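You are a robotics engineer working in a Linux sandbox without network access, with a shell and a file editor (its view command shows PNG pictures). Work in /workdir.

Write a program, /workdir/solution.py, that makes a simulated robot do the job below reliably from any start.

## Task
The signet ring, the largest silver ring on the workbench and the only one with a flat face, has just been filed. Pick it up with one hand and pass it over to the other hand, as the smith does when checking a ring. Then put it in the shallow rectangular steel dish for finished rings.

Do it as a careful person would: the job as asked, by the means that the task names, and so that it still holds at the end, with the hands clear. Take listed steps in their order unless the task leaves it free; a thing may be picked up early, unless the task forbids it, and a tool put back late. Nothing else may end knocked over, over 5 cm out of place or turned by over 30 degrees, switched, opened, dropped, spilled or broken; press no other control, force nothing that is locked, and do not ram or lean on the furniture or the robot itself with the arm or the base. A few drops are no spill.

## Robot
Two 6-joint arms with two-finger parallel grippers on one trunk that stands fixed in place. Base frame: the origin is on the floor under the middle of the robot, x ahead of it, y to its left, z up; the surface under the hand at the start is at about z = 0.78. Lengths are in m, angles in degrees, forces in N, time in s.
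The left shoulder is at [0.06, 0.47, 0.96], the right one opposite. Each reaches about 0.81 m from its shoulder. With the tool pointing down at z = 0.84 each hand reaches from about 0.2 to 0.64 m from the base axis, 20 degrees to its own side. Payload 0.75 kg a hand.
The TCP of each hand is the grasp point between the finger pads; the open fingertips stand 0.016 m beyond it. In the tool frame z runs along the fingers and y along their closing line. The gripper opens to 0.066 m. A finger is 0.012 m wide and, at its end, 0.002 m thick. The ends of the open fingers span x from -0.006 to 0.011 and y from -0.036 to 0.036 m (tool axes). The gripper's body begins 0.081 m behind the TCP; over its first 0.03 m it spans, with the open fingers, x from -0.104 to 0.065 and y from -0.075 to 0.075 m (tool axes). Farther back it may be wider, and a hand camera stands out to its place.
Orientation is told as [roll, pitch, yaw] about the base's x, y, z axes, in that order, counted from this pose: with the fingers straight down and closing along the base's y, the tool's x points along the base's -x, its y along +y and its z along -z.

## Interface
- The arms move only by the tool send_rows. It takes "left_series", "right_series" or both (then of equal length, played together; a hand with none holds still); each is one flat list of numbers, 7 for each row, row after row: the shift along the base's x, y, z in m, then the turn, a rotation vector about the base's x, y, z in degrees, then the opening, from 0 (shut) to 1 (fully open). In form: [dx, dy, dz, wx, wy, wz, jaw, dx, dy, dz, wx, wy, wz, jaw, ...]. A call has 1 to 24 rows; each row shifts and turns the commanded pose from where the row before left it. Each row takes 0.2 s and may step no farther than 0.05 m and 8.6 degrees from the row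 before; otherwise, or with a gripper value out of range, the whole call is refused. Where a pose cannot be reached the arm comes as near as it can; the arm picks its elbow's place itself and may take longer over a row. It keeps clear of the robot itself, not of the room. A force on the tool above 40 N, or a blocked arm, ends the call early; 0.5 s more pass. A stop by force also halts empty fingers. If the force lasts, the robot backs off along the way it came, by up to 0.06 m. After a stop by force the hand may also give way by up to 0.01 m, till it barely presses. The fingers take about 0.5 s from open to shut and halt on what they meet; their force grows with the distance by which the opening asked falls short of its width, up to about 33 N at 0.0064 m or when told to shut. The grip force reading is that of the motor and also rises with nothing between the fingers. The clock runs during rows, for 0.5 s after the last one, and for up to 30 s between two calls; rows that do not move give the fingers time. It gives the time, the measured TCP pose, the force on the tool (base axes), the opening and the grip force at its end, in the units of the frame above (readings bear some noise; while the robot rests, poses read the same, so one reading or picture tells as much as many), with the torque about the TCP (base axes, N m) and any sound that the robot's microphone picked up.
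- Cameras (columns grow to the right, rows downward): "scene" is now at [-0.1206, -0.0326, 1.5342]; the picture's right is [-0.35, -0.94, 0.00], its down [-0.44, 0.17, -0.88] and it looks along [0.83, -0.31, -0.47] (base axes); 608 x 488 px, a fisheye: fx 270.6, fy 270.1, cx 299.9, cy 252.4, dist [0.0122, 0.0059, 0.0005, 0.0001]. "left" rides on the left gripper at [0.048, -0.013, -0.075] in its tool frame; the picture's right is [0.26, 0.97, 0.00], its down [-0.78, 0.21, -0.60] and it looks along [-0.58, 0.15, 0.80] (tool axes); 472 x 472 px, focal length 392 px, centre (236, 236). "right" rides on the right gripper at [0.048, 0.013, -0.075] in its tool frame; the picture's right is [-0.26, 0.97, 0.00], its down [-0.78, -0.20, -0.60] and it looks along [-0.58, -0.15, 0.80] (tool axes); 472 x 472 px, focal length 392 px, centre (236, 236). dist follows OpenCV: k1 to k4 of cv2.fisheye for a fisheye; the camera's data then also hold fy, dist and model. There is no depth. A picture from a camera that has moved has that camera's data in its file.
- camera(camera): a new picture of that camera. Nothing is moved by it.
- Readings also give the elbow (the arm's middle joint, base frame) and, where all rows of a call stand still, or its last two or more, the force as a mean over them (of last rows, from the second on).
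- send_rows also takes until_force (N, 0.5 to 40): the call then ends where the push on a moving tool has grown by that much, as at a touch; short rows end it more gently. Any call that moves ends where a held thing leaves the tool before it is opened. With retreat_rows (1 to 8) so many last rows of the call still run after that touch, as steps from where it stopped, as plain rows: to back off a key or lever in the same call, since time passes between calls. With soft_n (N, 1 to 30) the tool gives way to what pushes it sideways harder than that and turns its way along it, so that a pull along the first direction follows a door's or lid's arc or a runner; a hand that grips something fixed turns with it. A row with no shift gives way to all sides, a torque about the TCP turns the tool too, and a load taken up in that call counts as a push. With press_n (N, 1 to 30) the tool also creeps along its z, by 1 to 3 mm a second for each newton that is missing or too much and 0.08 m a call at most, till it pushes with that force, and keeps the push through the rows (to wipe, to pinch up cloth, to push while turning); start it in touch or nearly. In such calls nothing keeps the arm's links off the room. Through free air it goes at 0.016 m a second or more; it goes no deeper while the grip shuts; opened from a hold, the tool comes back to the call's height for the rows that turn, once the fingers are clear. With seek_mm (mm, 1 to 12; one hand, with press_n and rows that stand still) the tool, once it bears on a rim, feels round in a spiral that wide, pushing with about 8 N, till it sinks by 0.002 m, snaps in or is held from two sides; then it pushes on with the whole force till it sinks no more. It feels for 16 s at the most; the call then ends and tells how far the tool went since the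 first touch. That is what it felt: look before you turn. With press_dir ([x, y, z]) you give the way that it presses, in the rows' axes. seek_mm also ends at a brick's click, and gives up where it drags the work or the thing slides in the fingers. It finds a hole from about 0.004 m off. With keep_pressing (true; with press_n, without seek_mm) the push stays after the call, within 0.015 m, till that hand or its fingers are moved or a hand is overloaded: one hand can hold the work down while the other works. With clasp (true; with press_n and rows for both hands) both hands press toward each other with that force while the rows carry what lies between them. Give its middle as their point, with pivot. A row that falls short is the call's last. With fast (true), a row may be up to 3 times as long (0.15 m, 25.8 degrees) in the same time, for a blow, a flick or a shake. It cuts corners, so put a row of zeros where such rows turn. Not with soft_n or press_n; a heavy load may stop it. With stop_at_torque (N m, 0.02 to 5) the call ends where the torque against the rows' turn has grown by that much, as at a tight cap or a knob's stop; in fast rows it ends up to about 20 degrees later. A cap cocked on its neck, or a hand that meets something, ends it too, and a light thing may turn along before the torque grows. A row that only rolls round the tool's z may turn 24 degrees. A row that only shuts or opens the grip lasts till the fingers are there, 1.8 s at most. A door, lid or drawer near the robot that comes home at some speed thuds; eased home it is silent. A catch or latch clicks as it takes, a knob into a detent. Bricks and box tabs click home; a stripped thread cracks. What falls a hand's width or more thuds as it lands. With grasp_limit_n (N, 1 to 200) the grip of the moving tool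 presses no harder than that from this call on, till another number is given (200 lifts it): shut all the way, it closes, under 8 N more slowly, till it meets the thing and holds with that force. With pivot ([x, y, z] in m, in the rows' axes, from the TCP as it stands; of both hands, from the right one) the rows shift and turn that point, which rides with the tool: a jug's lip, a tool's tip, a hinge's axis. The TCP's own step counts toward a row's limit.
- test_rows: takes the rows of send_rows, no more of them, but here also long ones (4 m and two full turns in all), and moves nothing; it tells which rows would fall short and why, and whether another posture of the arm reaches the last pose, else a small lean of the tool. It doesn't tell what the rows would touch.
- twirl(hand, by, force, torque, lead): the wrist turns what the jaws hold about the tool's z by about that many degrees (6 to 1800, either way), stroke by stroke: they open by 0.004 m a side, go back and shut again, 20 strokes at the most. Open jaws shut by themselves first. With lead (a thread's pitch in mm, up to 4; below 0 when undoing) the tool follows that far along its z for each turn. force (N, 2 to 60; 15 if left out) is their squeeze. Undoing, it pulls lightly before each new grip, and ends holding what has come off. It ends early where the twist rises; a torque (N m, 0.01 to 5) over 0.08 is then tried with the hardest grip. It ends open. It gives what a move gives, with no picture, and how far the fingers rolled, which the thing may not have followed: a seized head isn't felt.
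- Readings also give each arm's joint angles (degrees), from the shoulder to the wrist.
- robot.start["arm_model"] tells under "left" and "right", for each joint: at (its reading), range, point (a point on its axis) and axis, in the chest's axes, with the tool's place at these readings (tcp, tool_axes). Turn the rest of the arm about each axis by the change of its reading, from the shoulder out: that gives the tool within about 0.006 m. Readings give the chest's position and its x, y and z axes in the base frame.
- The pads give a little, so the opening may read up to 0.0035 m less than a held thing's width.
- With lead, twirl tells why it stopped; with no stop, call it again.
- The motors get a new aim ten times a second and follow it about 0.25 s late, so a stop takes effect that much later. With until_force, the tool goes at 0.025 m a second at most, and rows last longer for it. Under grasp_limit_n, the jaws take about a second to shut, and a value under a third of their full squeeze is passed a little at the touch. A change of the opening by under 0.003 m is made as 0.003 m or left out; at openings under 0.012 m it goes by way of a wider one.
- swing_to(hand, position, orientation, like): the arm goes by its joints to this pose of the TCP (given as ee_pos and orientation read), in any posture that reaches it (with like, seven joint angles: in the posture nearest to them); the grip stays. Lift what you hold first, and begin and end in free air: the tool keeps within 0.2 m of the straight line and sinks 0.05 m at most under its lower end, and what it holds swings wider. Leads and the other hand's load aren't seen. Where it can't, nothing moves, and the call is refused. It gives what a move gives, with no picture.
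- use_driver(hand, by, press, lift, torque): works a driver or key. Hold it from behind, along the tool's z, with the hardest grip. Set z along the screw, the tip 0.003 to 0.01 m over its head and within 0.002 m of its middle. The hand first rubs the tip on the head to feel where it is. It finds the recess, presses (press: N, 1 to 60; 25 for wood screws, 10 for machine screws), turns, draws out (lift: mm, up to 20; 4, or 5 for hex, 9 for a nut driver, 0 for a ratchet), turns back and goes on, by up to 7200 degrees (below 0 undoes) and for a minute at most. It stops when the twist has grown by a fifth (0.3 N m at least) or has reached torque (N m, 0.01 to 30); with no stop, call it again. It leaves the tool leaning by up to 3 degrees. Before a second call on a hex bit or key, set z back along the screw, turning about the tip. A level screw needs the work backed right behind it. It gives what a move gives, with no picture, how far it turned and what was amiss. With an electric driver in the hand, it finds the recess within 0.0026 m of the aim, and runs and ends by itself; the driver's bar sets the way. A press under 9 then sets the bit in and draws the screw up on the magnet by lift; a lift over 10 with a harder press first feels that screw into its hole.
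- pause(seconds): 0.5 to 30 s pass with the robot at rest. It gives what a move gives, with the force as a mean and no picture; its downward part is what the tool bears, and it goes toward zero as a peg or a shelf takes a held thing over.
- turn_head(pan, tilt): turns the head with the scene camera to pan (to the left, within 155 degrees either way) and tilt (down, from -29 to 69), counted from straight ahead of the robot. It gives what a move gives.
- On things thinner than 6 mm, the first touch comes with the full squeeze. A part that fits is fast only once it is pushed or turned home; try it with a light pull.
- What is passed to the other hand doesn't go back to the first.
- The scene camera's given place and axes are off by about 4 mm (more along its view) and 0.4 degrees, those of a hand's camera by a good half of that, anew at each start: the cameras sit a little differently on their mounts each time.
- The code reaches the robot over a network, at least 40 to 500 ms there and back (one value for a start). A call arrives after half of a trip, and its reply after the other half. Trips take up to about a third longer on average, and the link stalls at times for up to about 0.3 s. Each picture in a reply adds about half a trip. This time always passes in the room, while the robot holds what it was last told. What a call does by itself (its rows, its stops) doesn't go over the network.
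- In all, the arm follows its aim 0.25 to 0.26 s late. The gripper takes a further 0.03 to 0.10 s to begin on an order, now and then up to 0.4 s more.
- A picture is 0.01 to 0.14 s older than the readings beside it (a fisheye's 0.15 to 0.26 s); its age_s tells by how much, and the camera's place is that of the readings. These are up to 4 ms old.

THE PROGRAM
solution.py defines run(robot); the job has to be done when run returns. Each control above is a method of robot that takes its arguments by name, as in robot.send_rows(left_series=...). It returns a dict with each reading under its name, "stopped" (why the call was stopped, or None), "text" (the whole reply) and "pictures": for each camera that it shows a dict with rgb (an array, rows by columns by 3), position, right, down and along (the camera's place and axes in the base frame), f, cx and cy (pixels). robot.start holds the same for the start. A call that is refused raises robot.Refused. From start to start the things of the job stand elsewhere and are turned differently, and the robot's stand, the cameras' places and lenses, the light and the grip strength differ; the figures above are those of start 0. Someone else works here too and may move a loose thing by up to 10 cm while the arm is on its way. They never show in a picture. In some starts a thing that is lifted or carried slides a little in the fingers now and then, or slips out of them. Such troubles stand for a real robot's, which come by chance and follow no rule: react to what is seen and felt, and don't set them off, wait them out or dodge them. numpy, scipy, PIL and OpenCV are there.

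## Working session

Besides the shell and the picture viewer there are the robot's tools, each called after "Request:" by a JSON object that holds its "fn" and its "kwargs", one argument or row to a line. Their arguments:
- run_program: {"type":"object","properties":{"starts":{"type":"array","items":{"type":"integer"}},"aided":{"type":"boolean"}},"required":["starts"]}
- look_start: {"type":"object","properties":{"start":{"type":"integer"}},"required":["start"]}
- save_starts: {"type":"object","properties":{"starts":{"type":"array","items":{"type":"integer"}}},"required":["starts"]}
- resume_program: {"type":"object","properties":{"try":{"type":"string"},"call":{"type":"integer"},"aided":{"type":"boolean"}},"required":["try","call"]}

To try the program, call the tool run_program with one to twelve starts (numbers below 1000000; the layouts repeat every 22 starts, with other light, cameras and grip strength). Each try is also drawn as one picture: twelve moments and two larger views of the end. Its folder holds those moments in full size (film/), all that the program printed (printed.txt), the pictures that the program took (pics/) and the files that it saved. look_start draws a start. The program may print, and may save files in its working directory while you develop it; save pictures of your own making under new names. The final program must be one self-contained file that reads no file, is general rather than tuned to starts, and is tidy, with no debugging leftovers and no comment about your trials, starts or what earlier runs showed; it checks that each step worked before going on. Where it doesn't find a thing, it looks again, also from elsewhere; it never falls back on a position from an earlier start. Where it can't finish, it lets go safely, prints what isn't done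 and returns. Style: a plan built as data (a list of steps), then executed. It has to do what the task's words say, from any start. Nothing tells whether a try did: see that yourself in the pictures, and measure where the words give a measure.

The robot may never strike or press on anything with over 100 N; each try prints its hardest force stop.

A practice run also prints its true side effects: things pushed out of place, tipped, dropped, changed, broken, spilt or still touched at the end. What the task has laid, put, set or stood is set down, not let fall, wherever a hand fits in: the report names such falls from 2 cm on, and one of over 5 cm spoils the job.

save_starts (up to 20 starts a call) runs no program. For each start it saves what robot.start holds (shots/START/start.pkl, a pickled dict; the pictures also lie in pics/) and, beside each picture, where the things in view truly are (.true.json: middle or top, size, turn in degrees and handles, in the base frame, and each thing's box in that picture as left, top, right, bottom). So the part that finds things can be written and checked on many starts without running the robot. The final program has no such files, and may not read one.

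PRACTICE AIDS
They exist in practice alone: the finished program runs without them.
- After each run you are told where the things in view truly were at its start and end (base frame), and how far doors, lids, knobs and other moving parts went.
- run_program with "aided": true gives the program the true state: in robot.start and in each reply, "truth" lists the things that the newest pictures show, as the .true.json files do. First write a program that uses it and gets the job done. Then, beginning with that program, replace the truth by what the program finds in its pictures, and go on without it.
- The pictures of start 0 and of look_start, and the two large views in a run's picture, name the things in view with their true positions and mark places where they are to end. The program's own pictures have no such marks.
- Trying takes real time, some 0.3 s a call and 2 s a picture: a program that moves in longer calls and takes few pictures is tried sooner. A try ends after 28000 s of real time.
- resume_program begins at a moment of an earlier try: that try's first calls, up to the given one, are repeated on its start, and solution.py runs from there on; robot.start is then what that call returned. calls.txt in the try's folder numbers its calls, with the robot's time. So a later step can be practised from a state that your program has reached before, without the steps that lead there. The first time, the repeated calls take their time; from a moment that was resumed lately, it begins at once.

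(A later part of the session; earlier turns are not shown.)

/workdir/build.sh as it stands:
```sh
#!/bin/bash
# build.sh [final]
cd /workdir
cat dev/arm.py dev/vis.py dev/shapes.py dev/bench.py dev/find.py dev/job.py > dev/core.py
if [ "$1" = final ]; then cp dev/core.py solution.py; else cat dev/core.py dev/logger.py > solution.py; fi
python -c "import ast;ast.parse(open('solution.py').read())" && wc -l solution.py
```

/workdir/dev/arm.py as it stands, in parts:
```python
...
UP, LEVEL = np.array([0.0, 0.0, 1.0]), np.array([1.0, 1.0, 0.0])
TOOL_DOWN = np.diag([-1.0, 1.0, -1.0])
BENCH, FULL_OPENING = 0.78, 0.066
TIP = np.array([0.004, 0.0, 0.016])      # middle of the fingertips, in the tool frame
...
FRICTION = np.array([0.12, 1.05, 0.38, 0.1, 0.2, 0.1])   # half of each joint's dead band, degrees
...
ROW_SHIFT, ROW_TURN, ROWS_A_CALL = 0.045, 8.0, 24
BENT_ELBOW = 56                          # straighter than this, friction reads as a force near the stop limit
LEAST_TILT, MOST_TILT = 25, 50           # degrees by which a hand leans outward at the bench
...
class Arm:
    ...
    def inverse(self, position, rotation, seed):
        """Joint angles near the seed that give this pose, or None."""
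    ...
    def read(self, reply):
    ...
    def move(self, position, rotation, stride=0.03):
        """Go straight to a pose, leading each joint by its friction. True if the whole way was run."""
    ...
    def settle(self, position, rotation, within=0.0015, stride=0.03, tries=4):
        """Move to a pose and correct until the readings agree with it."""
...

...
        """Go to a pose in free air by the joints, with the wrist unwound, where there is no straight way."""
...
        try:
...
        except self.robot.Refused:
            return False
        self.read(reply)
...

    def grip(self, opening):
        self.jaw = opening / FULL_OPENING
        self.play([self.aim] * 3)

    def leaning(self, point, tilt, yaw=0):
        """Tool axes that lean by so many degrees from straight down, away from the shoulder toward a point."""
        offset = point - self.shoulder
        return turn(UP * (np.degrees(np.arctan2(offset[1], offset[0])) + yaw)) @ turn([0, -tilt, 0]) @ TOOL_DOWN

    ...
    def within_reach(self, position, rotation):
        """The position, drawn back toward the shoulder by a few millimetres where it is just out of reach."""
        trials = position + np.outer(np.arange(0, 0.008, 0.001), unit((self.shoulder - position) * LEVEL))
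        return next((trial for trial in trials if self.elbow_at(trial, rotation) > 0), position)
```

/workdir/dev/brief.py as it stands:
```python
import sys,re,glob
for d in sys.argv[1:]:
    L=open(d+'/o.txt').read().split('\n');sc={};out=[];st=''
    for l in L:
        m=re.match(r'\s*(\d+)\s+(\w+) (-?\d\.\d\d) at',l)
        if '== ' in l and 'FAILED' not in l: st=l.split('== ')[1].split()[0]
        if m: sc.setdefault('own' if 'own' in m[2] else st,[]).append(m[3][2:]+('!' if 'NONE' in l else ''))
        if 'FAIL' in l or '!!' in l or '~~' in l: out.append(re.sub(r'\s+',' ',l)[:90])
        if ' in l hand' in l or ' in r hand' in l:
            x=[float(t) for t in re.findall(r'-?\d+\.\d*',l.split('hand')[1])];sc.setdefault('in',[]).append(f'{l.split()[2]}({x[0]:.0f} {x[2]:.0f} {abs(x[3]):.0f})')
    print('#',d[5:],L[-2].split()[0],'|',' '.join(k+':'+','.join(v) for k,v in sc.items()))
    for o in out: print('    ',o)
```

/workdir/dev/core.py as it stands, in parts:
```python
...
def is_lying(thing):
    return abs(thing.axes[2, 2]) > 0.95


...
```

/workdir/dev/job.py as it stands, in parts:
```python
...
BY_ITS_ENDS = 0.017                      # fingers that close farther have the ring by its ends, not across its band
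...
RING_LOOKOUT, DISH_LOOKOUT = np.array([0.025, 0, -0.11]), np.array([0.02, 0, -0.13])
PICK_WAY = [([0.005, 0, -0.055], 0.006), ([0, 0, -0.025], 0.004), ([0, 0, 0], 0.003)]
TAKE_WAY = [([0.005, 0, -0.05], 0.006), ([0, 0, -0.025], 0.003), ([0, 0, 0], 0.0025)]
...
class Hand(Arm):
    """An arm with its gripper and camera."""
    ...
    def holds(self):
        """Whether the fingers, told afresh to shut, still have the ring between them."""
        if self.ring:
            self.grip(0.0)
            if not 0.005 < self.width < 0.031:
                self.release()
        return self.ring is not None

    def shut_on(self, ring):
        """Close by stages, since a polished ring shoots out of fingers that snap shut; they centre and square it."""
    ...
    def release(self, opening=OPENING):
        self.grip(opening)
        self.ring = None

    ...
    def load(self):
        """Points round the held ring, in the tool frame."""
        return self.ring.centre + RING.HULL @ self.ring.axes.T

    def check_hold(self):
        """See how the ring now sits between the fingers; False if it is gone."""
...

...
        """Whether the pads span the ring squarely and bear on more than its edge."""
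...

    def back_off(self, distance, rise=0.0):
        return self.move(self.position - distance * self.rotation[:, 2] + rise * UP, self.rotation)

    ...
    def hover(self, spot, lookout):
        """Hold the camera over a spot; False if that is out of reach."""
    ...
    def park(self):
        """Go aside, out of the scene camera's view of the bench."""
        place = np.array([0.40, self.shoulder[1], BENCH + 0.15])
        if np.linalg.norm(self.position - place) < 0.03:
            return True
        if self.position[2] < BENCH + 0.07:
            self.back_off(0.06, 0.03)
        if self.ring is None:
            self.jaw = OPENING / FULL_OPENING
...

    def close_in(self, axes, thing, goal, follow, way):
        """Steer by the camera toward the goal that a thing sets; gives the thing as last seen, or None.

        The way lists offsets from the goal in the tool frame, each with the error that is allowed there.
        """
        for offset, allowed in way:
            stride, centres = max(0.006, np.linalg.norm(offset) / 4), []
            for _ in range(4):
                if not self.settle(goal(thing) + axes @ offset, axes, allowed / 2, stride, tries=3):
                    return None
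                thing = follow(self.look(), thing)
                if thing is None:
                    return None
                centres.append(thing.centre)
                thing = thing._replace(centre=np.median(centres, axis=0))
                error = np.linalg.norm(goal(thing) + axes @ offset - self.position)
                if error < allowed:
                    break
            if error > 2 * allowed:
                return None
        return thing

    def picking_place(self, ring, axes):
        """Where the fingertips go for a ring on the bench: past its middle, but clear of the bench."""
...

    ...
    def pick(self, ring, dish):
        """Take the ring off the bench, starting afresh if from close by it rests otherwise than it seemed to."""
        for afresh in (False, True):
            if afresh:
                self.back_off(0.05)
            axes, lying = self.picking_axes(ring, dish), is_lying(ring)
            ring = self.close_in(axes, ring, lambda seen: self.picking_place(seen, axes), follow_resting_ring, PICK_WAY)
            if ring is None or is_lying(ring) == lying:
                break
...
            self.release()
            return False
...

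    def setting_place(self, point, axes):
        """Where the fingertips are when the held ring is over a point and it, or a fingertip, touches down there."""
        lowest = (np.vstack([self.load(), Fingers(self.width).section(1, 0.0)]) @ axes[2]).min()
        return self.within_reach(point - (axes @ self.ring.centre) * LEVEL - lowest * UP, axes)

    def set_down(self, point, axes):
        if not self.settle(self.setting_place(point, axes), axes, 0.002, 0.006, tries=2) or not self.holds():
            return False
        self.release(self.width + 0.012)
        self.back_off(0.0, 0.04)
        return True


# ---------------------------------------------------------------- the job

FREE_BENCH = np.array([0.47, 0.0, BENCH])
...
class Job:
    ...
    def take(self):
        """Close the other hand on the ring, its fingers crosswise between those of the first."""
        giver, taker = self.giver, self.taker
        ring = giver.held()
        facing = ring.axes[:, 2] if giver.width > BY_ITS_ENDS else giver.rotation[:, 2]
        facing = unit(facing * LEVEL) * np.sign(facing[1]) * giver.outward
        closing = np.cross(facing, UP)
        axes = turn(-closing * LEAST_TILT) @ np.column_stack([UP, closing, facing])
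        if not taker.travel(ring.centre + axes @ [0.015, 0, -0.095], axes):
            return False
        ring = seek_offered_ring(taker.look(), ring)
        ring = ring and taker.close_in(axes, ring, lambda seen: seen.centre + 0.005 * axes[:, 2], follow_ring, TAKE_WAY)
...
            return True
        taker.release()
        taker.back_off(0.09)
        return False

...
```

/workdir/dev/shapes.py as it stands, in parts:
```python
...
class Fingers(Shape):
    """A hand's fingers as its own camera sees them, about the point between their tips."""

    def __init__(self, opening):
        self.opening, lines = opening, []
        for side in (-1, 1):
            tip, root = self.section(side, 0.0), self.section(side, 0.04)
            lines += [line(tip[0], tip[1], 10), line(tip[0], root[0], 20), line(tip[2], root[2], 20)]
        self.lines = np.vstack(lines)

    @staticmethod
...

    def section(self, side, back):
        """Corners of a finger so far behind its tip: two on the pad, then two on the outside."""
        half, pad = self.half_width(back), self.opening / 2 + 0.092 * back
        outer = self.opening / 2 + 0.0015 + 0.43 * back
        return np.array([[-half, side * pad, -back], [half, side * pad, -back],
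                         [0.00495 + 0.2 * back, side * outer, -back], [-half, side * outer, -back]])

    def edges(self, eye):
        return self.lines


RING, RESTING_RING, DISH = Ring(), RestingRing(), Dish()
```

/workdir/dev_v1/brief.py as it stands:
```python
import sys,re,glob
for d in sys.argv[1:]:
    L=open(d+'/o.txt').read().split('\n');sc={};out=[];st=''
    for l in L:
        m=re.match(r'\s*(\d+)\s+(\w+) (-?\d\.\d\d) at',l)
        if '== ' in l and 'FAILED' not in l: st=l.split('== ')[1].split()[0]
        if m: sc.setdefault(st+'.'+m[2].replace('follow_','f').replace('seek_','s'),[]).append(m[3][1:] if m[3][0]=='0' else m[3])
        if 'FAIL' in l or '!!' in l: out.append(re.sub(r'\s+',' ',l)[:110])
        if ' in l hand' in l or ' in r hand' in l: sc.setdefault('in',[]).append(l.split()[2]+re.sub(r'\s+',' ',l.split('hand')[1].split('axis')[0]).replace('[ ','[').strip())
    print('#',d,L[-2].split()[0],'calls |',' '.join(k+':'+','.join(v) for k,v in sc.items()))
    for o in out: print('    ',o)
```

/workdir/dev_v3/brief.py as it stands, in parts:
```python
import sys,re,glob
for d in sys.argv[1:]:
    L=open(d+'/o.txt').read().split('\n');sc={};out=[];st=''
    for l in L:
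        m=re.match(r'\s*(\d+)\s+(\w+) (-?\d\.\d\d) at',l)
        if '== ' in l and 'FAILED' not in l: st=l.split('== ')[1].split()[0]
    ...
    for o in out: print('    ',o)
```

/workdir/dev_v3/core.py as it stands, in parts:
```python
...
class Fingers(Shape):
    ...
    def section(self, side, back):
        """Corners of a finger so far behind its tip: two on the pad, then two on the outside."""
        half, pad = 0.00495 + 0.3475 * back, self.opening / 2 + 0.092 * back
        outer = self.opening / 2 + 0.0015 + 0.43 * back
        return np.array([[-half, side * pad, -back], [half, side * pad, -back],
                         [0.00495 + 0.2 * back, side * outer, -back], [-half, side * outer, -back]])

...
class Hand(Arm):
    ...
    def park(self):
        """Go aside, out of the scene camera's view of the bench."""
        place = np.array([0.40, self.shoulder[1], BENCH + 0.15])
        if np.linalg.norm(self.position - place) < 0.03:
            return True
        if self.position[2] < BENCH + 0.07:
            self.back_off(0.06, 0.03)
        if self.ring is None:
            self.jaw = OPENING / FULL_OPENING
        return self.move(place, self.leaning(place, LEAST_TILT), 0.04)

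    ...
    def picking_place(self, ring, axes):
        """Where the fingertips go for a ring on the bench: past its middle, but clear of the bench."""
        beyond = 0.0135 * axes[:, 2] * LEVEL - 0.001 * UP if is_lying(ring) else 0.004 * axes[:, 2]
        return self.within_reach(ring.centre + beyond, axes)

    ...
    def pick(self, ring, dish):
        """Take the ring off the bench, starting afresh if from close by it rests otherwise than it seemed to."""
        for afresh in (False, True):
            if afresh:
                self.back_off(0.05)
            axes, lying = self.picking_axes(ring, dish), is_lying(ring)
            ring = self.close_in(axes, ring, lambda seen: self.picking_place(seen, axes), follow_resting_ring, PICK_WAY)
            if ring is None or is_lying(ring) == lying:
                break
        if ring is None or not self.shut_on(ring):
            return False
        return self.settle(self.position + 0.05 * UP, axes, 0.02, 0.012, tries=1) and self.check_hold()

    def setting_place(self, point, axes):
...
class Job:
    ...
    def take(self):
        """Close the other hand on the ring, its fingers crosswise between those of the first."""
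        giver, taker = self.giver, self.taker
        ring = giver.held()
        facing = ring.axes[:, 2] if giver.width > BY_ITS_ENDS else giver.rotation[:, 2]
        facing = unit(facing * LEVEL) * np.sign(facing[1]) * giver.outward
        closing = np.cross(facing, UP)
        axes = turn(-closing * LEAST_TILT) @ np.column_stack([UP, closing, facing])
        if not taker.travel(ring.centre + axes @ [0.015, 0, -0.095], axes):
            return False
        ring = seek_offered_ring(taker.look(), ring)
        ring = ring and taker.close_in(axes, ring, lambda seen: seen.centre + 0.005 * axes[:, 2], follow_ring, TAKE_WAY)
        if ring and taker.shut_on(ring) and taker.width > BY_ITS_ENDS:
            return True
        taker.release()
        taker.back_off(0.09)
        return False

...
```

```bash
cd /workdir; grep -h "grip . 0.008\|grip . 0.000" runs/02[56]*/o.txt | awk '{print $NF}' | awk '$1>1{printf "%d\n",$1}' | sort -n | uniq -c | tr '\n' ';'
python - <<'E'
p='dev/job.py'; s=open(p).read()
s=s.replace("""        beyond = 0.0135 * axes[:, 2] * LEVEL - 0.001 * UP if is_lying(ring) else 0.004 * axes[:, 2]
        return self.within_reach(ring.centre + beyond, axes)""","""        beyond = [0.009, 0.009, 0.0025] if is_lying(ring) else 0.004
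        return self.within_reach(ring.centre + beyond * axes[:, 2], axes)""")
s=s.replace("""        if ring is None or not self.shut_on(ring):
            return False
        return self.settle(self.position + 0.05 * UP, axes, 0.02, 0.012, tries=1) and self.check_hold()
""","""        if not (ring and self.shut_on(ring) and self.check_hold() and self.is_firm()):
            self.release()
            return False
        return self.settle(self.position + 0.05 * UP, axes, 0.02, 0.012, tries=1) and self.holds()
""")
s=s.replace("""    def back_off(self, distance, rise=0.0):""","""    def is_firm(self):
        \"\"\"Whether the pads span the ring squarely and bear on more than its edge.\"\"\"
        if self.width < BY_ITS_ENDS:
            return self.width < RING.WIDTH + 0.002
        x, _, z = (self.ring.centre + RING.UPRIGHT[:, :3] @ self.ring.axes.T).T
        return self.width > 0.02 and np.mean((z < 0) & (np.abs(x) < Fingers.half_width(-z))) > 0.3

    def back_off(self, distance, rise=0.0):""")
s=s.replace("""        return self.move(place, self.leaning(place, LEAST_TILT), 0.04)""","""        axes = self.leaning(place, LEAST_TILT)
        return self.move(place, axes, 0.04) or (self.position[2] > BENCH + 0.07 and self.swing(place, axes))""")
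s=s.replace("if ring and taker.shut_on(ring) and taker.width > BY_ITS_ENDS:","if ring and taker.shut_on(ring) and taker.width > BY_ITS_ENDS and taker.is_firm():")
open(p,'w').write(s)
p='dev/shapes.py'; s=open(p).read()
s=s.replace("""    def section(self, side, back):""","""    @staticmethod
    def half_width(back):
        return 0.00495 + 0.3475 * back

    def section(self, side, back):""").replace("half, pad = 0.00495 + 0.3475 * back, self.opening","half, pad = self.half_width(back), self.opening")
open(p,'w').write(s)
p='dev/arm.py'; s=open(p).read()
s=s.replace("""    def grip(self, opening):""","""    def swing(self, position, rotation):
        \"\"\"Go to a pose in free air by the joints, with the wrist unwound, where there is no straight way.\"\"\"
        orientation = Rotation.from_matrix(rotation @ TOOL_DOWN).as_euler("xyz", degrees=True)
        try:
            reply = self.robot.swing_to(hand=self.side, position=(position - rotation @ TIP).tolist(),
                                        orientation=orientation.tolist(), like=USUAL_POSTURE)
        except self.robot.Refused:
            return False
        self.read(reply)
        aim = None if reply["stopped"] else self.inverse(position, rotation, self.joints)
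        self.aim = self.joints + self.band_middle if aim is None else aim
        return aim is not None

    def grip(self, opening):""").replace("""ROW_SHIFT, ROW_TURN""","""USUAL_POSTURE = [0, 0, 0, 110, 0, 45, 0]
ROW_SHIFT, ROW_TURN""",1)
open(p,'w').write(s)
E
./build.sh; cat > dev/g4.py <<'E'

def run(robot):
    np.set_printoptions(precision=3,suppress=True)
    robot.start['pictures']['left']=robot.camera(camera='left')['pictures']['left']
    h=Hand(robot,'left'); print(h.joints)
    print(h.park(),h.position,h.joints,h.aim-h.joints)
    print(h.hover(FREE_BENCH,RING_LOOKOUT),h.position,h.joints,h.aim-h.joints)
E
cat dev/core.py dev/g4.py > solution.py
```

```text
      1 8;      4 9;      5 10;     46 21;     77 22;      3 23;     13 24;     21 25;1172 solution.py
```

Request:
{"fn": "resume_program", "kwargs": {
  "try": "028_start25",
  "call": 341,
  "aided": true
}}

```text
start 25: the program ran to its end; ended at 741 s after 4 calls; force stops 0; side effects: none; picture: runs/030_start25/film.png
truly, at the start (base frame, m): polished signet ring middle [0.448, -0.066, 0.786], turned -167.0 degrees; steel dish middle [0.594, -0.172, 0.789], turned 30.0 degrees
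truly, at the end (base frame, m): steel dish middle [0.594, -0.172, 0.789], turned 30.0 degrees; polishing mop middle [0.73, -0.533, 0.888], turned to -0.0 degrees (shut 0.0, open 360.0); square needle file middle [0.761, 0.004, 0.783], turned 88.0 degrees; round needle file middle [0.783, -0.004, 0.783], turned 91.0 degrees; bench polisher middle [0.73, -0.67, 0.859], turned 90.0 degrees; scale middle [0.725, 0.31, 0.789], turned 90.0 degrees; flat needle file middle [0.805, -0.012, 0.783], turned 94.0 degrees; fine emery stick middle [0.796, -0.45, 0.783], turned 91.0 degrees; pink plastic bowl middle [0.745, -0.235, 0.8], turned 90.0 degrees; borax cake middle [0.745, -0.235, 0.794], turned 90.0 degrees
truly, parts that move: polishing mop turns from 0 (shut) to 360 (open) degrees: -0 at the start, -0 to -0 on the way, -0 at the end; bath lid turns from 0 (shut) to 105 (open) degrees: -0 at the start, -0 to -0 on the way, -0 at the end
[ 55.387  27.195 107.535  19.499  -6.725 -19.9  ]
True [0.401 0.468 0.922] [  0.351 -12.306 131.273  -0.08   37.024   0.001] [-0.345 -1.514 -0.043  0.071  0.61  -0.036]
True [0.422 0.053 0.865] [49.116 28.902 86.781 -0.296 40.015  0.3  ] [ 0.24  -2.365 -1.291 -0.21  -0.055  0.215]
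```

```bash
cd /workdir && sed -i "s/^DROPS=.*/DROPS={}/" dev/logger.py && ./build.sh
```

```text
1172 solution.py
```

Request:
{"fn": "run_program", "kwargs": {
  "starts": [29,30,31,32,33,34,35,36],
  "aided": true
}}

```text
start 29: the program ran to its end; ended at 222 s after 91 calls; force stops 0; side effects: none; picture: runs/031_start29/film.png
truly, at the start (base frame, m): polished signet ring middle [0.488, 0.121, 0.786], turned 62.0 degrees; steel dish middle [0.585, -0.03, 0.789], turned -132.0 degrees
truly, at the end (base frame, m): polished signet ring middle [0.589, -0.03, 0.79], turned 22.0 degrees; steel dish middle [0.585, -0.03, 0.789], turned -132.0 degrees; white rinse bowl middle [0.625, 0.455, 0.805], turned 90.0 degrees; ultrasonic bath plug middle [0.63, 0.688, 0.885], turned 0.0 degrees; ultrasonic bath cord middle [0.657, 0.62, 0.796]; polishing mop middle [0.73, -0.533, 0.888], turned to -0.0 degrees (shut 0.0, open 360.0); bath lid middle [0.781, 0.54, 0.908], turned to -0.0 degrees (shut 0.0, open 105.0); bench polisher middle [0.73, -0.67, 0.859], turned 90.0 degrees; scale middle [0.725, 0.31, 0.789], turned 90.0 degrees; ultrasonic bath middle [0.78, 0.54, 0.842], turned 90.0 degrees; fine emery stick middle [0.796, -0.45, 0.783], turned 91.0 degrees
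truly, parts that move: bath lid turns from 0 (shut) to 105 (open) degrees: -0 at the start, -0 to -0 on the way, -0 at the end; polishing mop turns from 0 (shut) to 360 (open) degrees: -0 at the start, -0 to -0 on the way, -0 at the end; round-nose pliers handle turns from 0 (shut) to 28 (open) degrees: 0 at the start, 0 to 0 on the way, 0 at the end; flat-nose pliers handle turns from 0 (shut) to 28 (open) degrees: 0 at the start, 0 to 0 on the way, 0 at the end
Could not pick up the ring; going back to 'pick up the ring'.
The ring has been passed over and lies in the dish.

start 30: the program ran to its end; ended at 186 s after 94 calls; force stops 0; side effects: none; picture: runs/031_start30/film.png
truly, at the start (base frame, m): polished signet ring middle [0.552, 0.1, 0.786], turned 65.0 degrees; steel dish middle [0.607, -0.175, 0.789], turned -109.0 degrees
truly, at the end (base frame, m): polished signet ring middle [0.608, -0.178, 0.79], turned 9.0 degrees; steel dish middle [0.607, -0.175, 0.789], turned -109.0 degrees; white rinse bowl middle [0.625, 0.555, 0.805], turned 90.0 degrees; polishing mop middle [0.73, -0.433, 0.888], turned to -0.0 degrees (shut 0.0, open 360.0); bench polisher middle [0.73, -0.57, 0.859], turned 90.0 degrees; scale middle [0.725, 0.41, 0.789], turned 90.0 degrees; bench polisher plug middle [0.63, -0.788, 0.885], turned -180.0 degrees; bench polisher cord middle [0.657, -0.724, 0.796]; bath lid middle [0.781, 0.64, 0.908], turned to -0.0 degrees (shut 0.0, open 105.0); ultrasonic bath middle [0.78, 0.64, 0.842], turned 90.0 degrees
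truly, parts that move: bath lid turns from 0 (shut) to 105 (open) degrees: -0 at the start, -0 to -0 on the way, -0 at the end; scale tare button slides from 0 (shut) to 2 (open) mm: -0 at the start, -0 to -0 on the way, -0 at the end; polishing mop turns from 0 (shut) to 360 (open) degrees: -0 at the start, -0 to -0 on the way, -0 at the end; flat-nose pliers handle turns from 0 (shut) to 28 (open) degrees: 0 at the start, 0 to 0 on the way, 0 at the end; tweezers arm turns from 0 (shut) to 4 (open) degrees: 0 at the start, 0 to 0 on the way, 0 at the end
Could not pick up the ring; going back to 'pick up the ring'.
The ring has been passed over and lies in the dish.

start 31: the program ran to its end; ended at 196 s after 79 calls; force stops 0; side effects: none; picture: runs/031_start31/film.png
truly, at the start (base frame, m): steel dish middle [0.587, -0.205, 0.789], turned 21.0 degrees; ultrasonic bath plug middle [0.63, 0.688, 0.885], turned 0.0 degrees; ultrasonic bath cord middle [0.657, 0.62, 0.796]; white rinse bowl middle [0.625, 0.455, 0.805], turned 90.0 degrees; pink plastic bowl middle [0.745, -0.235, 0.8], turned 90.0 degrees; borax cake middle [0.745, -0.235, 0.794], turned 90.0 degrees; square needle file middle [0.761, 0.004, 0.783], turned 88.0 degrees
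truly, at the end (base frame, m): polished signet ring middle [0.591, -0.2, 0.79], turned -174.0 degrees; steel dish middle [0.588, -0.2, 0.789], turned 21.0 degrees; white rinse bowl middle [0.625, 0.455, 0.805], turned 90.0 degrees; polishing mop middle [0.73, -0.533, 0.888], turned to -0.0 degrees (shut 0.0, open 360.0); bath lid middle [0.781, 0.54, 0.908], turned to -0.0 degrees (shut 0.0, open 105.0); scale middle [0.725, 0.31, 0.789], turned 90.0 degrees; bench polisher middle [0.73, -0.67, 0.859], turned 90.0 degrees; ultrasonic bath middle [0.78, 0.54, 0.842], turned 90.0 degrees; fine emery stick middle [0.796, -0.45, 0.783], turned 91.0 degrees; pink plastic bowl middle [0.745, -0.235, 0.8], turned 90.0 degrees
truly, parts that move: bath lid turns from 0 (shut) to 105 (open) degrees: -0 at the start, -0 to -0 on the way, -0 at the end; polishing mop turns from 0 (shut) to 360 (open) degrees: -0 at the start, -0 to -0 on the way, -0 at the end; flat-nose pliers handle turns from 0 (shut) to 28 (open) degrees: 0 at the start, 0 to 0 on the way, 0 at the end; tweezers arm turns from 0 (shut) to 4 (open) degrees: 0 at the start, 0 to 0 on the way, 0 at the end; round-nose pliers handle turns from 0 (shut) to 28 (open) degrees: 0 at the start, 0 to 0 on the way, 0 at the end
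The ring has been passed over and lies in the dish.

start 32: the program ran to its end; ended at 172 s after 88 calls; force stops 0; side effects: none; picture: runs/031_start32/film.png
truly, at the start (base frame, m): steel dish middle [0.606, -0.109, 0.789], turned 173.0 degrees; polishing mop middle [0.73, -0.533, 0.888], turned to -0.0 degrees (shut 0.0, open 360.0); pink plastic bowl middle [0.745, -0.235, 0.8], turned 90.0 degrees; borax cake middle [0.745, -0.235, 0.794], turned 90.0 degrees
truly, at the end (base frame, m): polished signet ring middle [0.62, -0.111, 0.79], turned -149.0 degrees; steel dish middle [0.61, -0.113, 0.789], turned 173.0 degrees; white rinse bowl middle [0.625, 0.455, 0.805], turned 90.0 degrees; ultrasonic bath plug middle [0.63, 0.688, 0.885], turned 0.0 degrees; ultrasonic bath cord middle [0.657, 0.62, 0.796]; polishing mop middle [0.73, -0.533, 0.888], turned to -0.0 degrees (shut 0.0, open 360.0); bath lid middle [0.781, 0.54, 0.908], turned to -0.0 degrees (shut 0.0, open 105.0); bench polisher middle [0.73, -0.67, 0.859], turned 90.0 degrees; scale middle [0.725, 0.31, 0.789], turned 90.0 degrees; ultrasonic bath middle [0.78, 0.54, 0.842], turned 90.0 degrees; fine emery stick middle [0.796, -0.45, 0.783], turned 91.0 degrees; pink plastic bowl middle [0.745, -0.235, 0.8], turned 90.0 degrees
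truly, parts that move: polishing mop turns from 0 (shut) to 360 (open) degrees: -0 at the start, -0 to -0 on the way, -0 at the end; bath lid turns from 0 (shut) to 105 (open) degrees: -0 at the start, -0 to -0 on the way, -0 at the end; flat-nose pliers handle turns from 0 (shut) to 28 (open) degrees: 0 at the start, 0 to 0 on the way, 0 at the end
The ring has been passed over and lies in the dish.

start 33: the program ran to its end; ended at 162 s after 78 calls; force stops 0; side effects: none; picture: runs/031_start33/film.png
truly, at the start (base frame, m): steel dish middle [0.664, -0.094, 0.789], turned 156.0 degrees
truly, at the end (base frame, m): polished signet ring middle [0.664, -0.095, 0.79], turned 33.0 degrees; steel dish middle [0.664, -0.094, 0.789], turned 156.0 degrees; white rinse bowl middle [0.625, 0.455, 0.805], turned 90.0 degrees; ultrasonic bath plug middle [0.63, 0.688, 0.885], turned 0.0 degrees; ultrasonic bath cord middle [0.657, 0.62, 0.796]; polishing mop middle [0.73, -0.533, 0.888], turned to -0.0 degrees (shut 0.0, open 360.0); bath lid middle [0.781, 0.54, 0.908], turned to -0.0 degrees (shut 0.0, open 105.0); bench polisher middle [0.73, -0.67, 0.859], turned 90.0 degrees; scale middle [0.725, 0.31, 0.789], turned 90.0 degrees; ultrasonic bath middle [0.78, 0.54, 0.842], turned 90.0 degrees; fine emery stick middle [0.796, -0.45, 0.783], turned 91.0 degrees; pink plastic bowl middle [0.745, -0.235, 0.8], turned 90.0 degrees
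truly, parts that move: bath lid turns from 0 (shut) to 105 (open) degrees: -0 at the start, -0 to -0 on the way, -0 at the end; polishing mop turns from 0 (shut) to 360 (open) degrees: -0 at the start, -0 to -0 on the way, -0 at the end; flat-nose pliers handle turns from 0 (shut) to 28 (open) degrees: 0 at the start, 0 to 0 on the way, 0 at the end; round-nose pliers handle turns from 0 (shut) to 28 (open) degrees: 0 at the start, 0 to 0 on the way, 0 at the end
The ring has been passed over and lies in the dish.

start 34: the program ran to its end; ended at 171 s after 82 calls; force stops 0; side effects: none; picture: runs/031_start34/film.png
truly, at the start (base frame, m): polished signet ring middle [0.521, 0.066, 0.786], turned 19.0 degrees; steel dish middle [0.611, -0.202, 0.789], turned -118.0 degrees; pink plastic bowl middle [0.745, -0.285, 0.8], turned 90.0 degrees; borax cake middle [0.745, -0.285, 0.794], turned 90.0 degrees; square needle file middle [0.761, -0.046, 0.783], turned 88.0 degrees
truly, at the end (base frame, m): polished signet ring middle [0.613, -0.203, 0.79], turned 48.0 degrees; steel dish middle [0.613, -0.205, 0.789], turned -118.0 degrees; white rinse bowl middle [0.625, 0.405, 0.805], turned 90.0 degrees; ultrasonic bath plug middle [0.63, 0.638, 0.885], turned 0.0 degrees; ultrasonic bath cord middle [0.657, 0.57, 0.796]; polishing mop middle [0.73, -0.583, 0.888], turned to -0.0 degrees (shut 0.0, open 360.0); bath lid middle [0.781, 0.49, 0.908], turned to -0.0 degrees (shut 0.0, open 105.0); ultrasonic bath middle [0.78, 0.49, 0.842], turned 90.0 degrees; bench polisher middle [0.73, -0.72, 0.859], turned 90.0 degrees; scale middle [0.725, 0.26, 0.789], turned 90.0 degrees; pink plastic bowl middle [0.745, -0.285, 0.8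], turned 90.0 degrees; borax cake middle [0.745, -0.285, 0.794], turned 90.0 degrees; fine emery stick middle [0.796, -0.5, 0.783], turned 91.0 degrees
truly, parts that move: bath lid turns from 0 (shut) to 105 (open) degrees: -0 at the start, -0 to -0 on the way, -0 at the end; polishing mop turns from 0 (shut) to 360 (open) degrees: -0 at the start, -0 to -0 on the way, -0 at the end; flat-nose pliers handle turns from 0 (shut) to 28 (open) degrees: 0 at the start, 0 to 0 on the way, 0 at the end; tweezers arm turns from 0 (shut) to 4 (open) degrees: 0 at the start, 0 to 0 on the way, 0 at the end; round-nose pliers handle turns from 0 (shut) to 28 (open) degrees: 0 at the start, 0 to 0 on the way, 0 at the end
The ring has been passed over and lies in the dish.

start 35: the program ran to its end; ended at 217 s after 94 calls; force stops 0; side effects: none; picture: runs/031_start35/film.png
truly, at the start (base frame, m): polished signet ring middle [0.661, 0.117, 0.786], turned 3.0 degrees; steel dish middle [0.596, -0.012, 0.789], turned -113.0 degrees
truly, at the end (base frame, m): polished signet ring middle [0.598, -0.007, 0.79], turned 142.0 degrees; steel dish middle [0.595, -0.01, 0.789], turned -113.0 degrees; white rinse bowl middle [0.625, 0.505, 0.805], turned 90.0 degrees; polishing mop middle [0.73, -0.483, 0.888], turned to -0.0 degrees (shut 0.0, open 360.0); bench polisher middle [0.73, -0.62, 0.859], turned 90.0 degrees; scale middle [0.725, 0.36, 0.789], turned 90.0 degrees; bath lid middle [0.781, 0.59, 0.908], turned to -0.0 degrees (shut 0.0, open 105.0); ultrasonic bath middle [0.78, 0.59, 0.842], turned 90.0 degrees; bench polisher cord middle [0.657, -0.774, 0.796]; fine emery stick middle [0.796, -0.399, 0.783], turned 91.0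 degrees
truly, parts that move: bath lid turns from 0 (shut) to 105 (open) degrees: -0 at the start, -0 to -0 on the way, -0 at the end; scale tare button slides from 0 (shut) to 2 (open) mm: -0 at the start, -0 to -0 on the way, -0 at the end; polishing mop turns from 0 (shut) to 360 (open) degrees: -0 at the start, -0 to -0 on the way, -0 at the end; round-nose pliers handle turns from 0 (shut) to 28 (open) degrees: 0 at the start, 0 to 0 on the way, 0 at the end; flat-nose pliers handle turns from 0 (shut) to 28 (open) degrees: 0 at the start, 0 to 0 on the way, 0 at the end; tweezers arm turns from 0 (shut) to 4 (open) degrees: 0 at the start, 0 to 0 on the way, 0 at the end
Could not pick up the ring; going back to 'pick up the ring'.
The ring has been passed over and lies in the dish.

start 36: the program ran to its end; ended at 176 s after 81 calls; force stops 0; side effects: none; picture: runs/031_start36/film.png
truly, at the start (base frame, m): polished signet ring middle [0.577, 0.125, 0.786], turned -147.0 degrees; steel dish middle [0.599, -0.07, 0.789], turned -5.0 degrees
truly, at the end (base frame, m): polished signet ring middle [0.601, -0.069, 0.79], turned -124.0 degrees; steel dish middle [0.599, -0.07, 0.789], turned -5.0 degrees; white rinse bowl middle [0.625, 0.555, 0.805], turned 90.0 degrees; polishing mop middle [0.73, -0.433, 0.888], turned to -0.0 degrees (shut 0.0, open 360.0); bench polisher middle [0.73, -0.57, 0.859], turned 90.0 degrees; scale middle [0.725, 0.41, 0.789], turned 90.0 degrees; ultrasonic bath plug middle [0.63, 0.788, 0.885], turned 0.0 degrees; bench polisher plug middle [0.63, -0.788, 0.885], turned -180.0 degrees; bench polisher cord middle [0.657, -0.724, 0.796]; bath lid middle [0.781, 0.64, 0.908], turned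 to -0.0 degrees (shut 0.0, open 105.0); ultrasonic bath middle [0.78, 0.64, 0.842], turned 90.0 degrees
truly, parts that move: bath lid turns from 0 (shut) to 105 (open) degrees: -0 at the start, -0 to -0 on the way, -0 at the end; scale tare button slides from 0 (shut) to 2 (open) mm: -0 at the start, -0 to -0 on the way, -0 at the end; polishing mop turns from 0 (shut) to 360 (open) degrees: -0 at the start, -0 to -0 on the way, -0 at the end; flat-nose pliers handle turns from 0 (shut) to 28 (open) degrees: 0 at the start, 0 to 0 on the way, 0 at the end; tweezers arm turns from 0 (shut) to 4 (open) degrees: 0 at the start, 0 to 0 on the way, 0 at the end
The ring has been passed over and lies in the dish.
```

```bash
cd /workdir; python dev/brief.py runs/031_* | cut -c1-330; python dev/g1.py 'runs/031*'; for s in 31 32 34; do echo; sed -n '/== set it/,$p' runs/031_start$s/o.txt | sed -E 's/ +/ /g; s/moved \[[^]]*\] //' | cut -c1-125 | head -17; done
```

```text
# 031_start29 91 | find:82 pick:58,02!,66,59,54,51,56 in:l(3 -4 23),l(3 -5 23),l(4 -5 23),r(0 -7 19),r(-1 -5 20),r(-1 -2 21) own:54,46,62,59 take:02,80,77,72 carry:69 set:64,48 see:79,69
      19 == FAILED pick up the ring
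# 031_start30 94 | find:65 pick:67,07!,68,65,63,72,75,85 in:l(6 -4 28),l(5 -5 27),l(5 -5 27),r(1 -4 23),r(1 -4 24),r(1 -5 24) own:79,69,64,55 take:56,53,47,44,45,42 carry:56 set:52,39 see:65,58
      19 == FAILED pick up the ring
# 031_start31 79 | find:78 pick:50,50,45,53,59 in:l(4 -5 24),l(4 -4 23),l(4 -4 23),r(1 -4 24),r(-0 -6 23),r(-0 -5 23) own:50,57,55,56 take:75,64,63,68 carry:66 set:47,39 see:73,66
# 031_start32 88 | find:76 pick:50,55,57,52,57,59 in:l(4 -5 28),l(3 -4 28),l(3 -4 28),r(-2 -5 22),r(-2 -2 21),r(-0 -6 22) own:63,59,37,42 take:89,78,78,66,68,68 carry:50 set:35,35,32 see:72,76
# 031_start33 78 | find:63 pick:57,60,55,64,67 in:l(5 -4 24),l(5 -5 25),l(6 -6 24),r(1 -5 22),r(1 -5 22),r(2 -6 22) own:69,55,47,45 take:81,61,60,62 carry:56 set:37,31 see:59,70
# 031_start34 82 | find:63 pick:56,58,52,53 in:l(-0 -2 25),l(-2 -2 24),l(-2 -2 23),r(-1 -6 23),r(-3 -7 24),r(-2 -7 24) own:62,69,60,64 take:69,69,64,60,59 carry:57 set:47,37 see:64,68
# 031_start35 94 | find:67 pick:83,01!,87,82,77,80 in:l(0 -3 26),l(-1 -0 25),l(-4 2 26),r(-1 -6 27),r(-3 -5 28),r(0 -8 29) own:05,69,66,61 take:50,43,45,39,44,35 carry:60 set:48,44 see:68,67
      19 == FAILED pick up the ring
# 031_start36 81 | find:77 pick:46,47,64,66,66 in:l(3 -2 24),l(4 -3 24),l(3 -2 23),r(1 -5 24),r(1 -4 26),r(2 -5 24) own:69,59,56,52 take:66,62,65,57,53 carry:61 set:48,41 see:74,74
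031_start29 tilt 24 h 4.5 v 2.3 | own h 5.0 v 2.9 nominal 5.4 
031_start30 tilt 29 h 7.2 v 0.9 | own h 6.7 v 2.4 nominal 6.5 
031_start31 tilt 24 h 5.9 v 2.6 | own h 5.2 v 2.3 nominal 5.5 
031_start32 tilt 30 h 5.8 v 2.1 | own h 4.6 v 1.6 nominal 6.7 
031_start33 tilt 25 h 6.5 v 1.9 | own h 6.3 v 2.4 nominal 5.8 
031_start34 tilt 26 h 0.8 v 2.4 | own h -0.7 v 2.2 nominal 5.9 
031_start35 tilt 27 h 1.5 v 2.1 | own h -1.0 v 0.6 nominal 6.2 
031_start36 tilt 24 h 3.4 v 1.1 | own h 4.5 v 1.2 nominal 5.6 
8 h-nom -1.5 2.2 own -2.1 2.9 v 1.9 0.6 own 2.0 0.7

 63 == set it in the dish
 64 move r to [ 562.8 -216.6 847.7] err [-2. 1.1 0.8] tilt 25 w 22.0
 65 follow_dish 0.47 at [ 587.8 -209.6 797.4] axis [ 3.2 -3.9 57.1] true [0.587, -0.205, 0.789] tilt 0
 66 move r to [ 583.1 -212.1 820.5] err [-0.9 0.3 -0.4] tilt 25 w 22.0
 67 follow_dish 0.39 at [ 591.2 -210.1 797. ] axis [ 1.7 -2.2 57.2] true [0.587, -0.205, 0.789] tilt 0
 68 grip r 0.000 -> 22.0
 69 follow_own_ring 0.56 at [ 581.6 -212.7 824.8] axis [ 1.2 0.6 -57.3] true [0.581, -0.206, 0.823] tilt 179
 69 in r hand [-0.2 0.2 -5. ] axis [23.2 -0. 52.4]
 70 move r to [ 593. -209.4 785.1] err [0.5 0.5 2.8] tilt 25 w 22.0
 71 move r to [ 593. -209.4 785.1] err [1.8 0.6 2.4] tilt 25 w 22.0
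 72 grip r 0.000 -> 22.0
 73 grip r 0.034 -> 34.0
 74 move r to [ 595.7 -209.3 828.2] err [ -3.5 -2.2 -11.1] tilt 26 w 34.0
 74 == see it lie in the dish
 75 grip r 0.044 -> 43.9
 76 move r to [ 593.3 -211.2 859.6] err [ 0.9 -1. 1.6] tilt 25 w 43.9
 77 move r to [ 529.1 -240.5 886.1] err [1.9 0.7 3.7] tilt 25 w 43.9

 69 == set it in the dish
 70 move r to [ 577.3 -128. 834.5] err [-0.7 -0.5 1.2] tilt 30 w 21.9
 71 follow_dish 0.35 at [ 603.8 -100.8 783.2] axis [ 1.5 -2.4 57.2] true [0.606, -0.109, 0.789] tilt 0
 72 move r to [ 594.9 -106.9 808.3] err [-0.2 0.4 -0.3] tilt 30 w 21.9
 73 follow_dish 0.35 at [ 609. -102.9 789. ] axis [-1. -0.8 57.3] true [0.606, -0.109, 0.789] tilt 0
 74 move r to [ 600. -108.9 814.1] err [-0.6 -0.3 -0.1] tilt 30 w 21.9
 75 follow_dish 0.32 at [ 612.6 -105. 789.7] axis [-2.2 -0.3 57.3] true [0.606, -0.109, 0.789] tilt 0
 76 grip r 0.000 -> 21.9
 77 follow_own_ring 0.42 at [ 597. -110.5 819.3] axis [ 7.8 1.3 -56.8] true [0.603, -0.116, 0.821] tilt 171
 77 in r hand [-0.1 0.1 -5.7] axis [22.1 -3.3 52.7]
 78 move r to [ 613.1 -102.4 777.8] err [0.5 2. 5.9] tilt 30 w 21.9
 79 move r to [ 613.1 -102.4 777.8] err [0.9 2.2 5.7] tilt 30 w 21.9
 80 grip r 0.000 -> 21.9
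 81 grip r 0.034 -> 33.6
 82 move r to [ 614.9 -100. 823.7] err [ -2.9 -4. -17.5] tilt 31 w 33.8
 82 == see it lie in the dish
 83 grip r 0.044 -> 43.9

 66 == set it in the dish
 67 move r to [ 582.3 -222. 836.6] err [-1.2 -0.1 1.2] tilt 25 w 22.3
 68 follow_dish 0.47 at [ 609.7 -205.7 788.2] axis [ 1.5 3. 57.2] true [0.611, -0.202, 0.789] tilt 0
 69 move r to [ 603.2 -208.5 811.4] err [-0.1 -2.1 -2.8] tilt 25 w 22.1
 70 follow_dish 0.37 at [ 610.9 -204.1 790.2] axis [ 2.1 3.5 57.2] true [0.611, -0.202, 0.789] tilt 0
 71 grip r 0.000 -> 22.1
 72 follow_own_ring 0.64 at [ 602.9 -211.1 815.8] axis [ 1.2 -2.2 -57.2] true [0.604, -0.21, 0.821] tilt 176
 72 in r hand [-2.2 -0.4 -7.3] axis [23.6 -2.6 52.2]
 73 move r to [ 611.7 -203.3 778.3] err [1. 0.8 2.6] tilt 25 w 22.1
 74 move r to [ 611.7 -203.3 778.3] err [1.9 1.7 2. ] tilt 25 w 22.1
 75 grip r 0.000 -> 22.1
 76 grip r 0.034 -> 34.0
 77 move r to [ 613. -200.2 820.7] err [-2.5 -1.2 -7.8] tilt 26 w 34.0
 77 == see it lie in the dish
 78 grip r 0.044 -> 44.2
 79 move r to [ 611.3 -201.6 855.2] err [-1.3 -2.2 -1.9] tilt 25 w 44.2
 80 move r to [ 548.7 -234.2 879.4] err [2.8 2. 4.4] tilt 25 w 44.2
```

```bash
cd /workdir && cat > dev/g5.py <<'E'
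import pickle,sys,numpy as np
for d in sys.argv[1:]:
    log=pickle.load(open(d+'/log.pkl','rb'));last=None;li=0
    for i,(n,k,r) in enumerate(log):
        for t in r.get('truth',[]):
            if t['name']=='steel dish':
                c=np.array(t['centre'])
                if last is not None and np.abs(c-last).max()>0.0015: print(d,'between',li,log[li][0],'and',i,n,last,c)
                last=c
                if 'camera' in n: li=i
E
python dev/g5.py runs/031_* runs/026_* runs/025_*; sed -n '/== see it/,$p' runs/031_start32/o.txt | sed -E 's/ +/ /g; s/moved \[[^]]*\] //' | cut -c1-125; sed -n '/== pick up/,/== hold/p' runs/031_start35/o.txt | sed -E 's/ +/ /g; s/moved \[[^]]*\] //' | cut -c1-125 | tail -12
```

```text
runs/031_start31 between 69 camera:set it in the dish and 73 send_rows:set it in the dish [ 0.589 -0.204  0.789] [ 0.588 -0.2    0.789]
runs/031_start32 between 77 camera:set it in the dish and 81 send_rows:set it in the dish [ 0.607 -0.109  0.789] [ 0.61  -0.113  0.789]
runs/031_start34 between 72 camera:set it in the dish and 73 send_rows:set it in the dish [ 0.611 -0.202  0.789] [ 0.613 -0.201  0.789]
runs/031_start34 between 72 camera:set it in the dish and 76 send_rows:set it in the dish [ 0.614 -0.201  0.789] [ 0.615 -0.204  0.789]
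runs/031_start34 between 72 camera:set it in the dish and 77 send_rows:set it in the dish [ 0.615 -0.204  0.789] [ 0.613 -0.205  0.789]
runs/031_start35 between 85 camera:set it in the dish and 89 send_rows:set it in the dish [ 0.596 -0.012  0.789] [ 0.595 -0.01   0.789]
runs/026_start25 between 205 camera:set it in the dish and 210 send_rows:set it in the dish [ 0.594 -0.172  0.789] [ 0.591 -0.172  0.789]
 82 == see it lie in the dish
 83 grip r 0.044 -> 43.9
 84 move r to [ 612.6 -103.6 847.6] err [0.5 0.6 0.6] tilt 29 w 43.9
 85 move r to [ 553.2 -142.2 878.5] err [ 2.7 -0.2 5.5] tilt 25 w 43.9
 86 move r to [ 553.2 -142.2 878.5] err [ 0.3 -1.5 2.2] tilt 25 w 43.9
 87 seek_dish 0.72 at [ 608.7 -113.8 792. ] axis [-1.3 4.6 57.1] true [0.61, -0.113, 0.789] tilt 0
 87 seek_ring 0.76 at [ 613.8 -113.1 790.1] axis [ 0.7 5.3 57. ] true [0.62, -0.111, 0.79] tilt 179
 87 == withdraw
 88 move r to [ 400. -470.1 930. ] err [ 3.2 -0.1 11.4] tilt 25 w 43.9
 36 follow_resting_ring 0.80 at [578.4 112.2 781.7] axis [ 1.3 -2.3 57.2] true [0.58, 0.11, 0.786] tilt 1
 37 grip l 0.029 -> 29.0
 38 grip l 0.019 -> 24.6
 38 in l hand [ 0.4 -0.2 -2.6] axis [-26.1 -1. -51. ]
 39 grip l 0.000 -> 24.6
 40 grip l 0.000 -> 24.6
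 41 follow_own_ring 1.05 at [579.5 109.6 780.8] axis [ 0.6 -1.8 57.3] true [0.58, 0.108, 0.786] tilt 0
 41 in l hand [-1.2 -1.1 -0.1] axis [-25.3 -1.1 -51.4]
 42 move l to [579.3 111.1 830.2] err [-1.9 2.1 -7.4] tilt 25 w 24.6
 43 grip l 0.000 -> 24.6
 44 grip l 0.000 -> 24.6
 44 == hold the ring out
```

```bash
cd /workdir && python - <<'E'
p='dev/job.py'; s=open(p).read()
s=s.replace("""    def set_down(self, point, axes):
        if not self.settle(self.setting_place(point, axes), axes, 0.002, 0.006, tries=2) or not self.holds():
            return False
        self.release(self.width + 0.012)
""","""    def set_down(self, point, axes):
        \"\"\"Lower the ring onto a point and ease off before opening, so that the fingers drag nothing along.\"\"\"
        in_free_air = self.band_middle
        if not self.settle(self.setting_place(point, axes), axes, 0.002, 0.006, tries=2) or not self.holds():
            return False
        self.band_middle = in_free_air
        self.back_off(0.0, 0.002)
        self.release(self.width + 0.012)
""")
s=s.replace("([0, 0, -0.025], 0.004), ([0, 0, 0], 0.003)]","([0, 0, -0.025], 0.004), ([0, 0, 0], 0.002)]")
s=s.replace("if error > 2 * allowed:","if error > 2.5 * allowed:")
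open(p,'w').write(s)
E
./build.sh
```

```text
1176 solution.py
```

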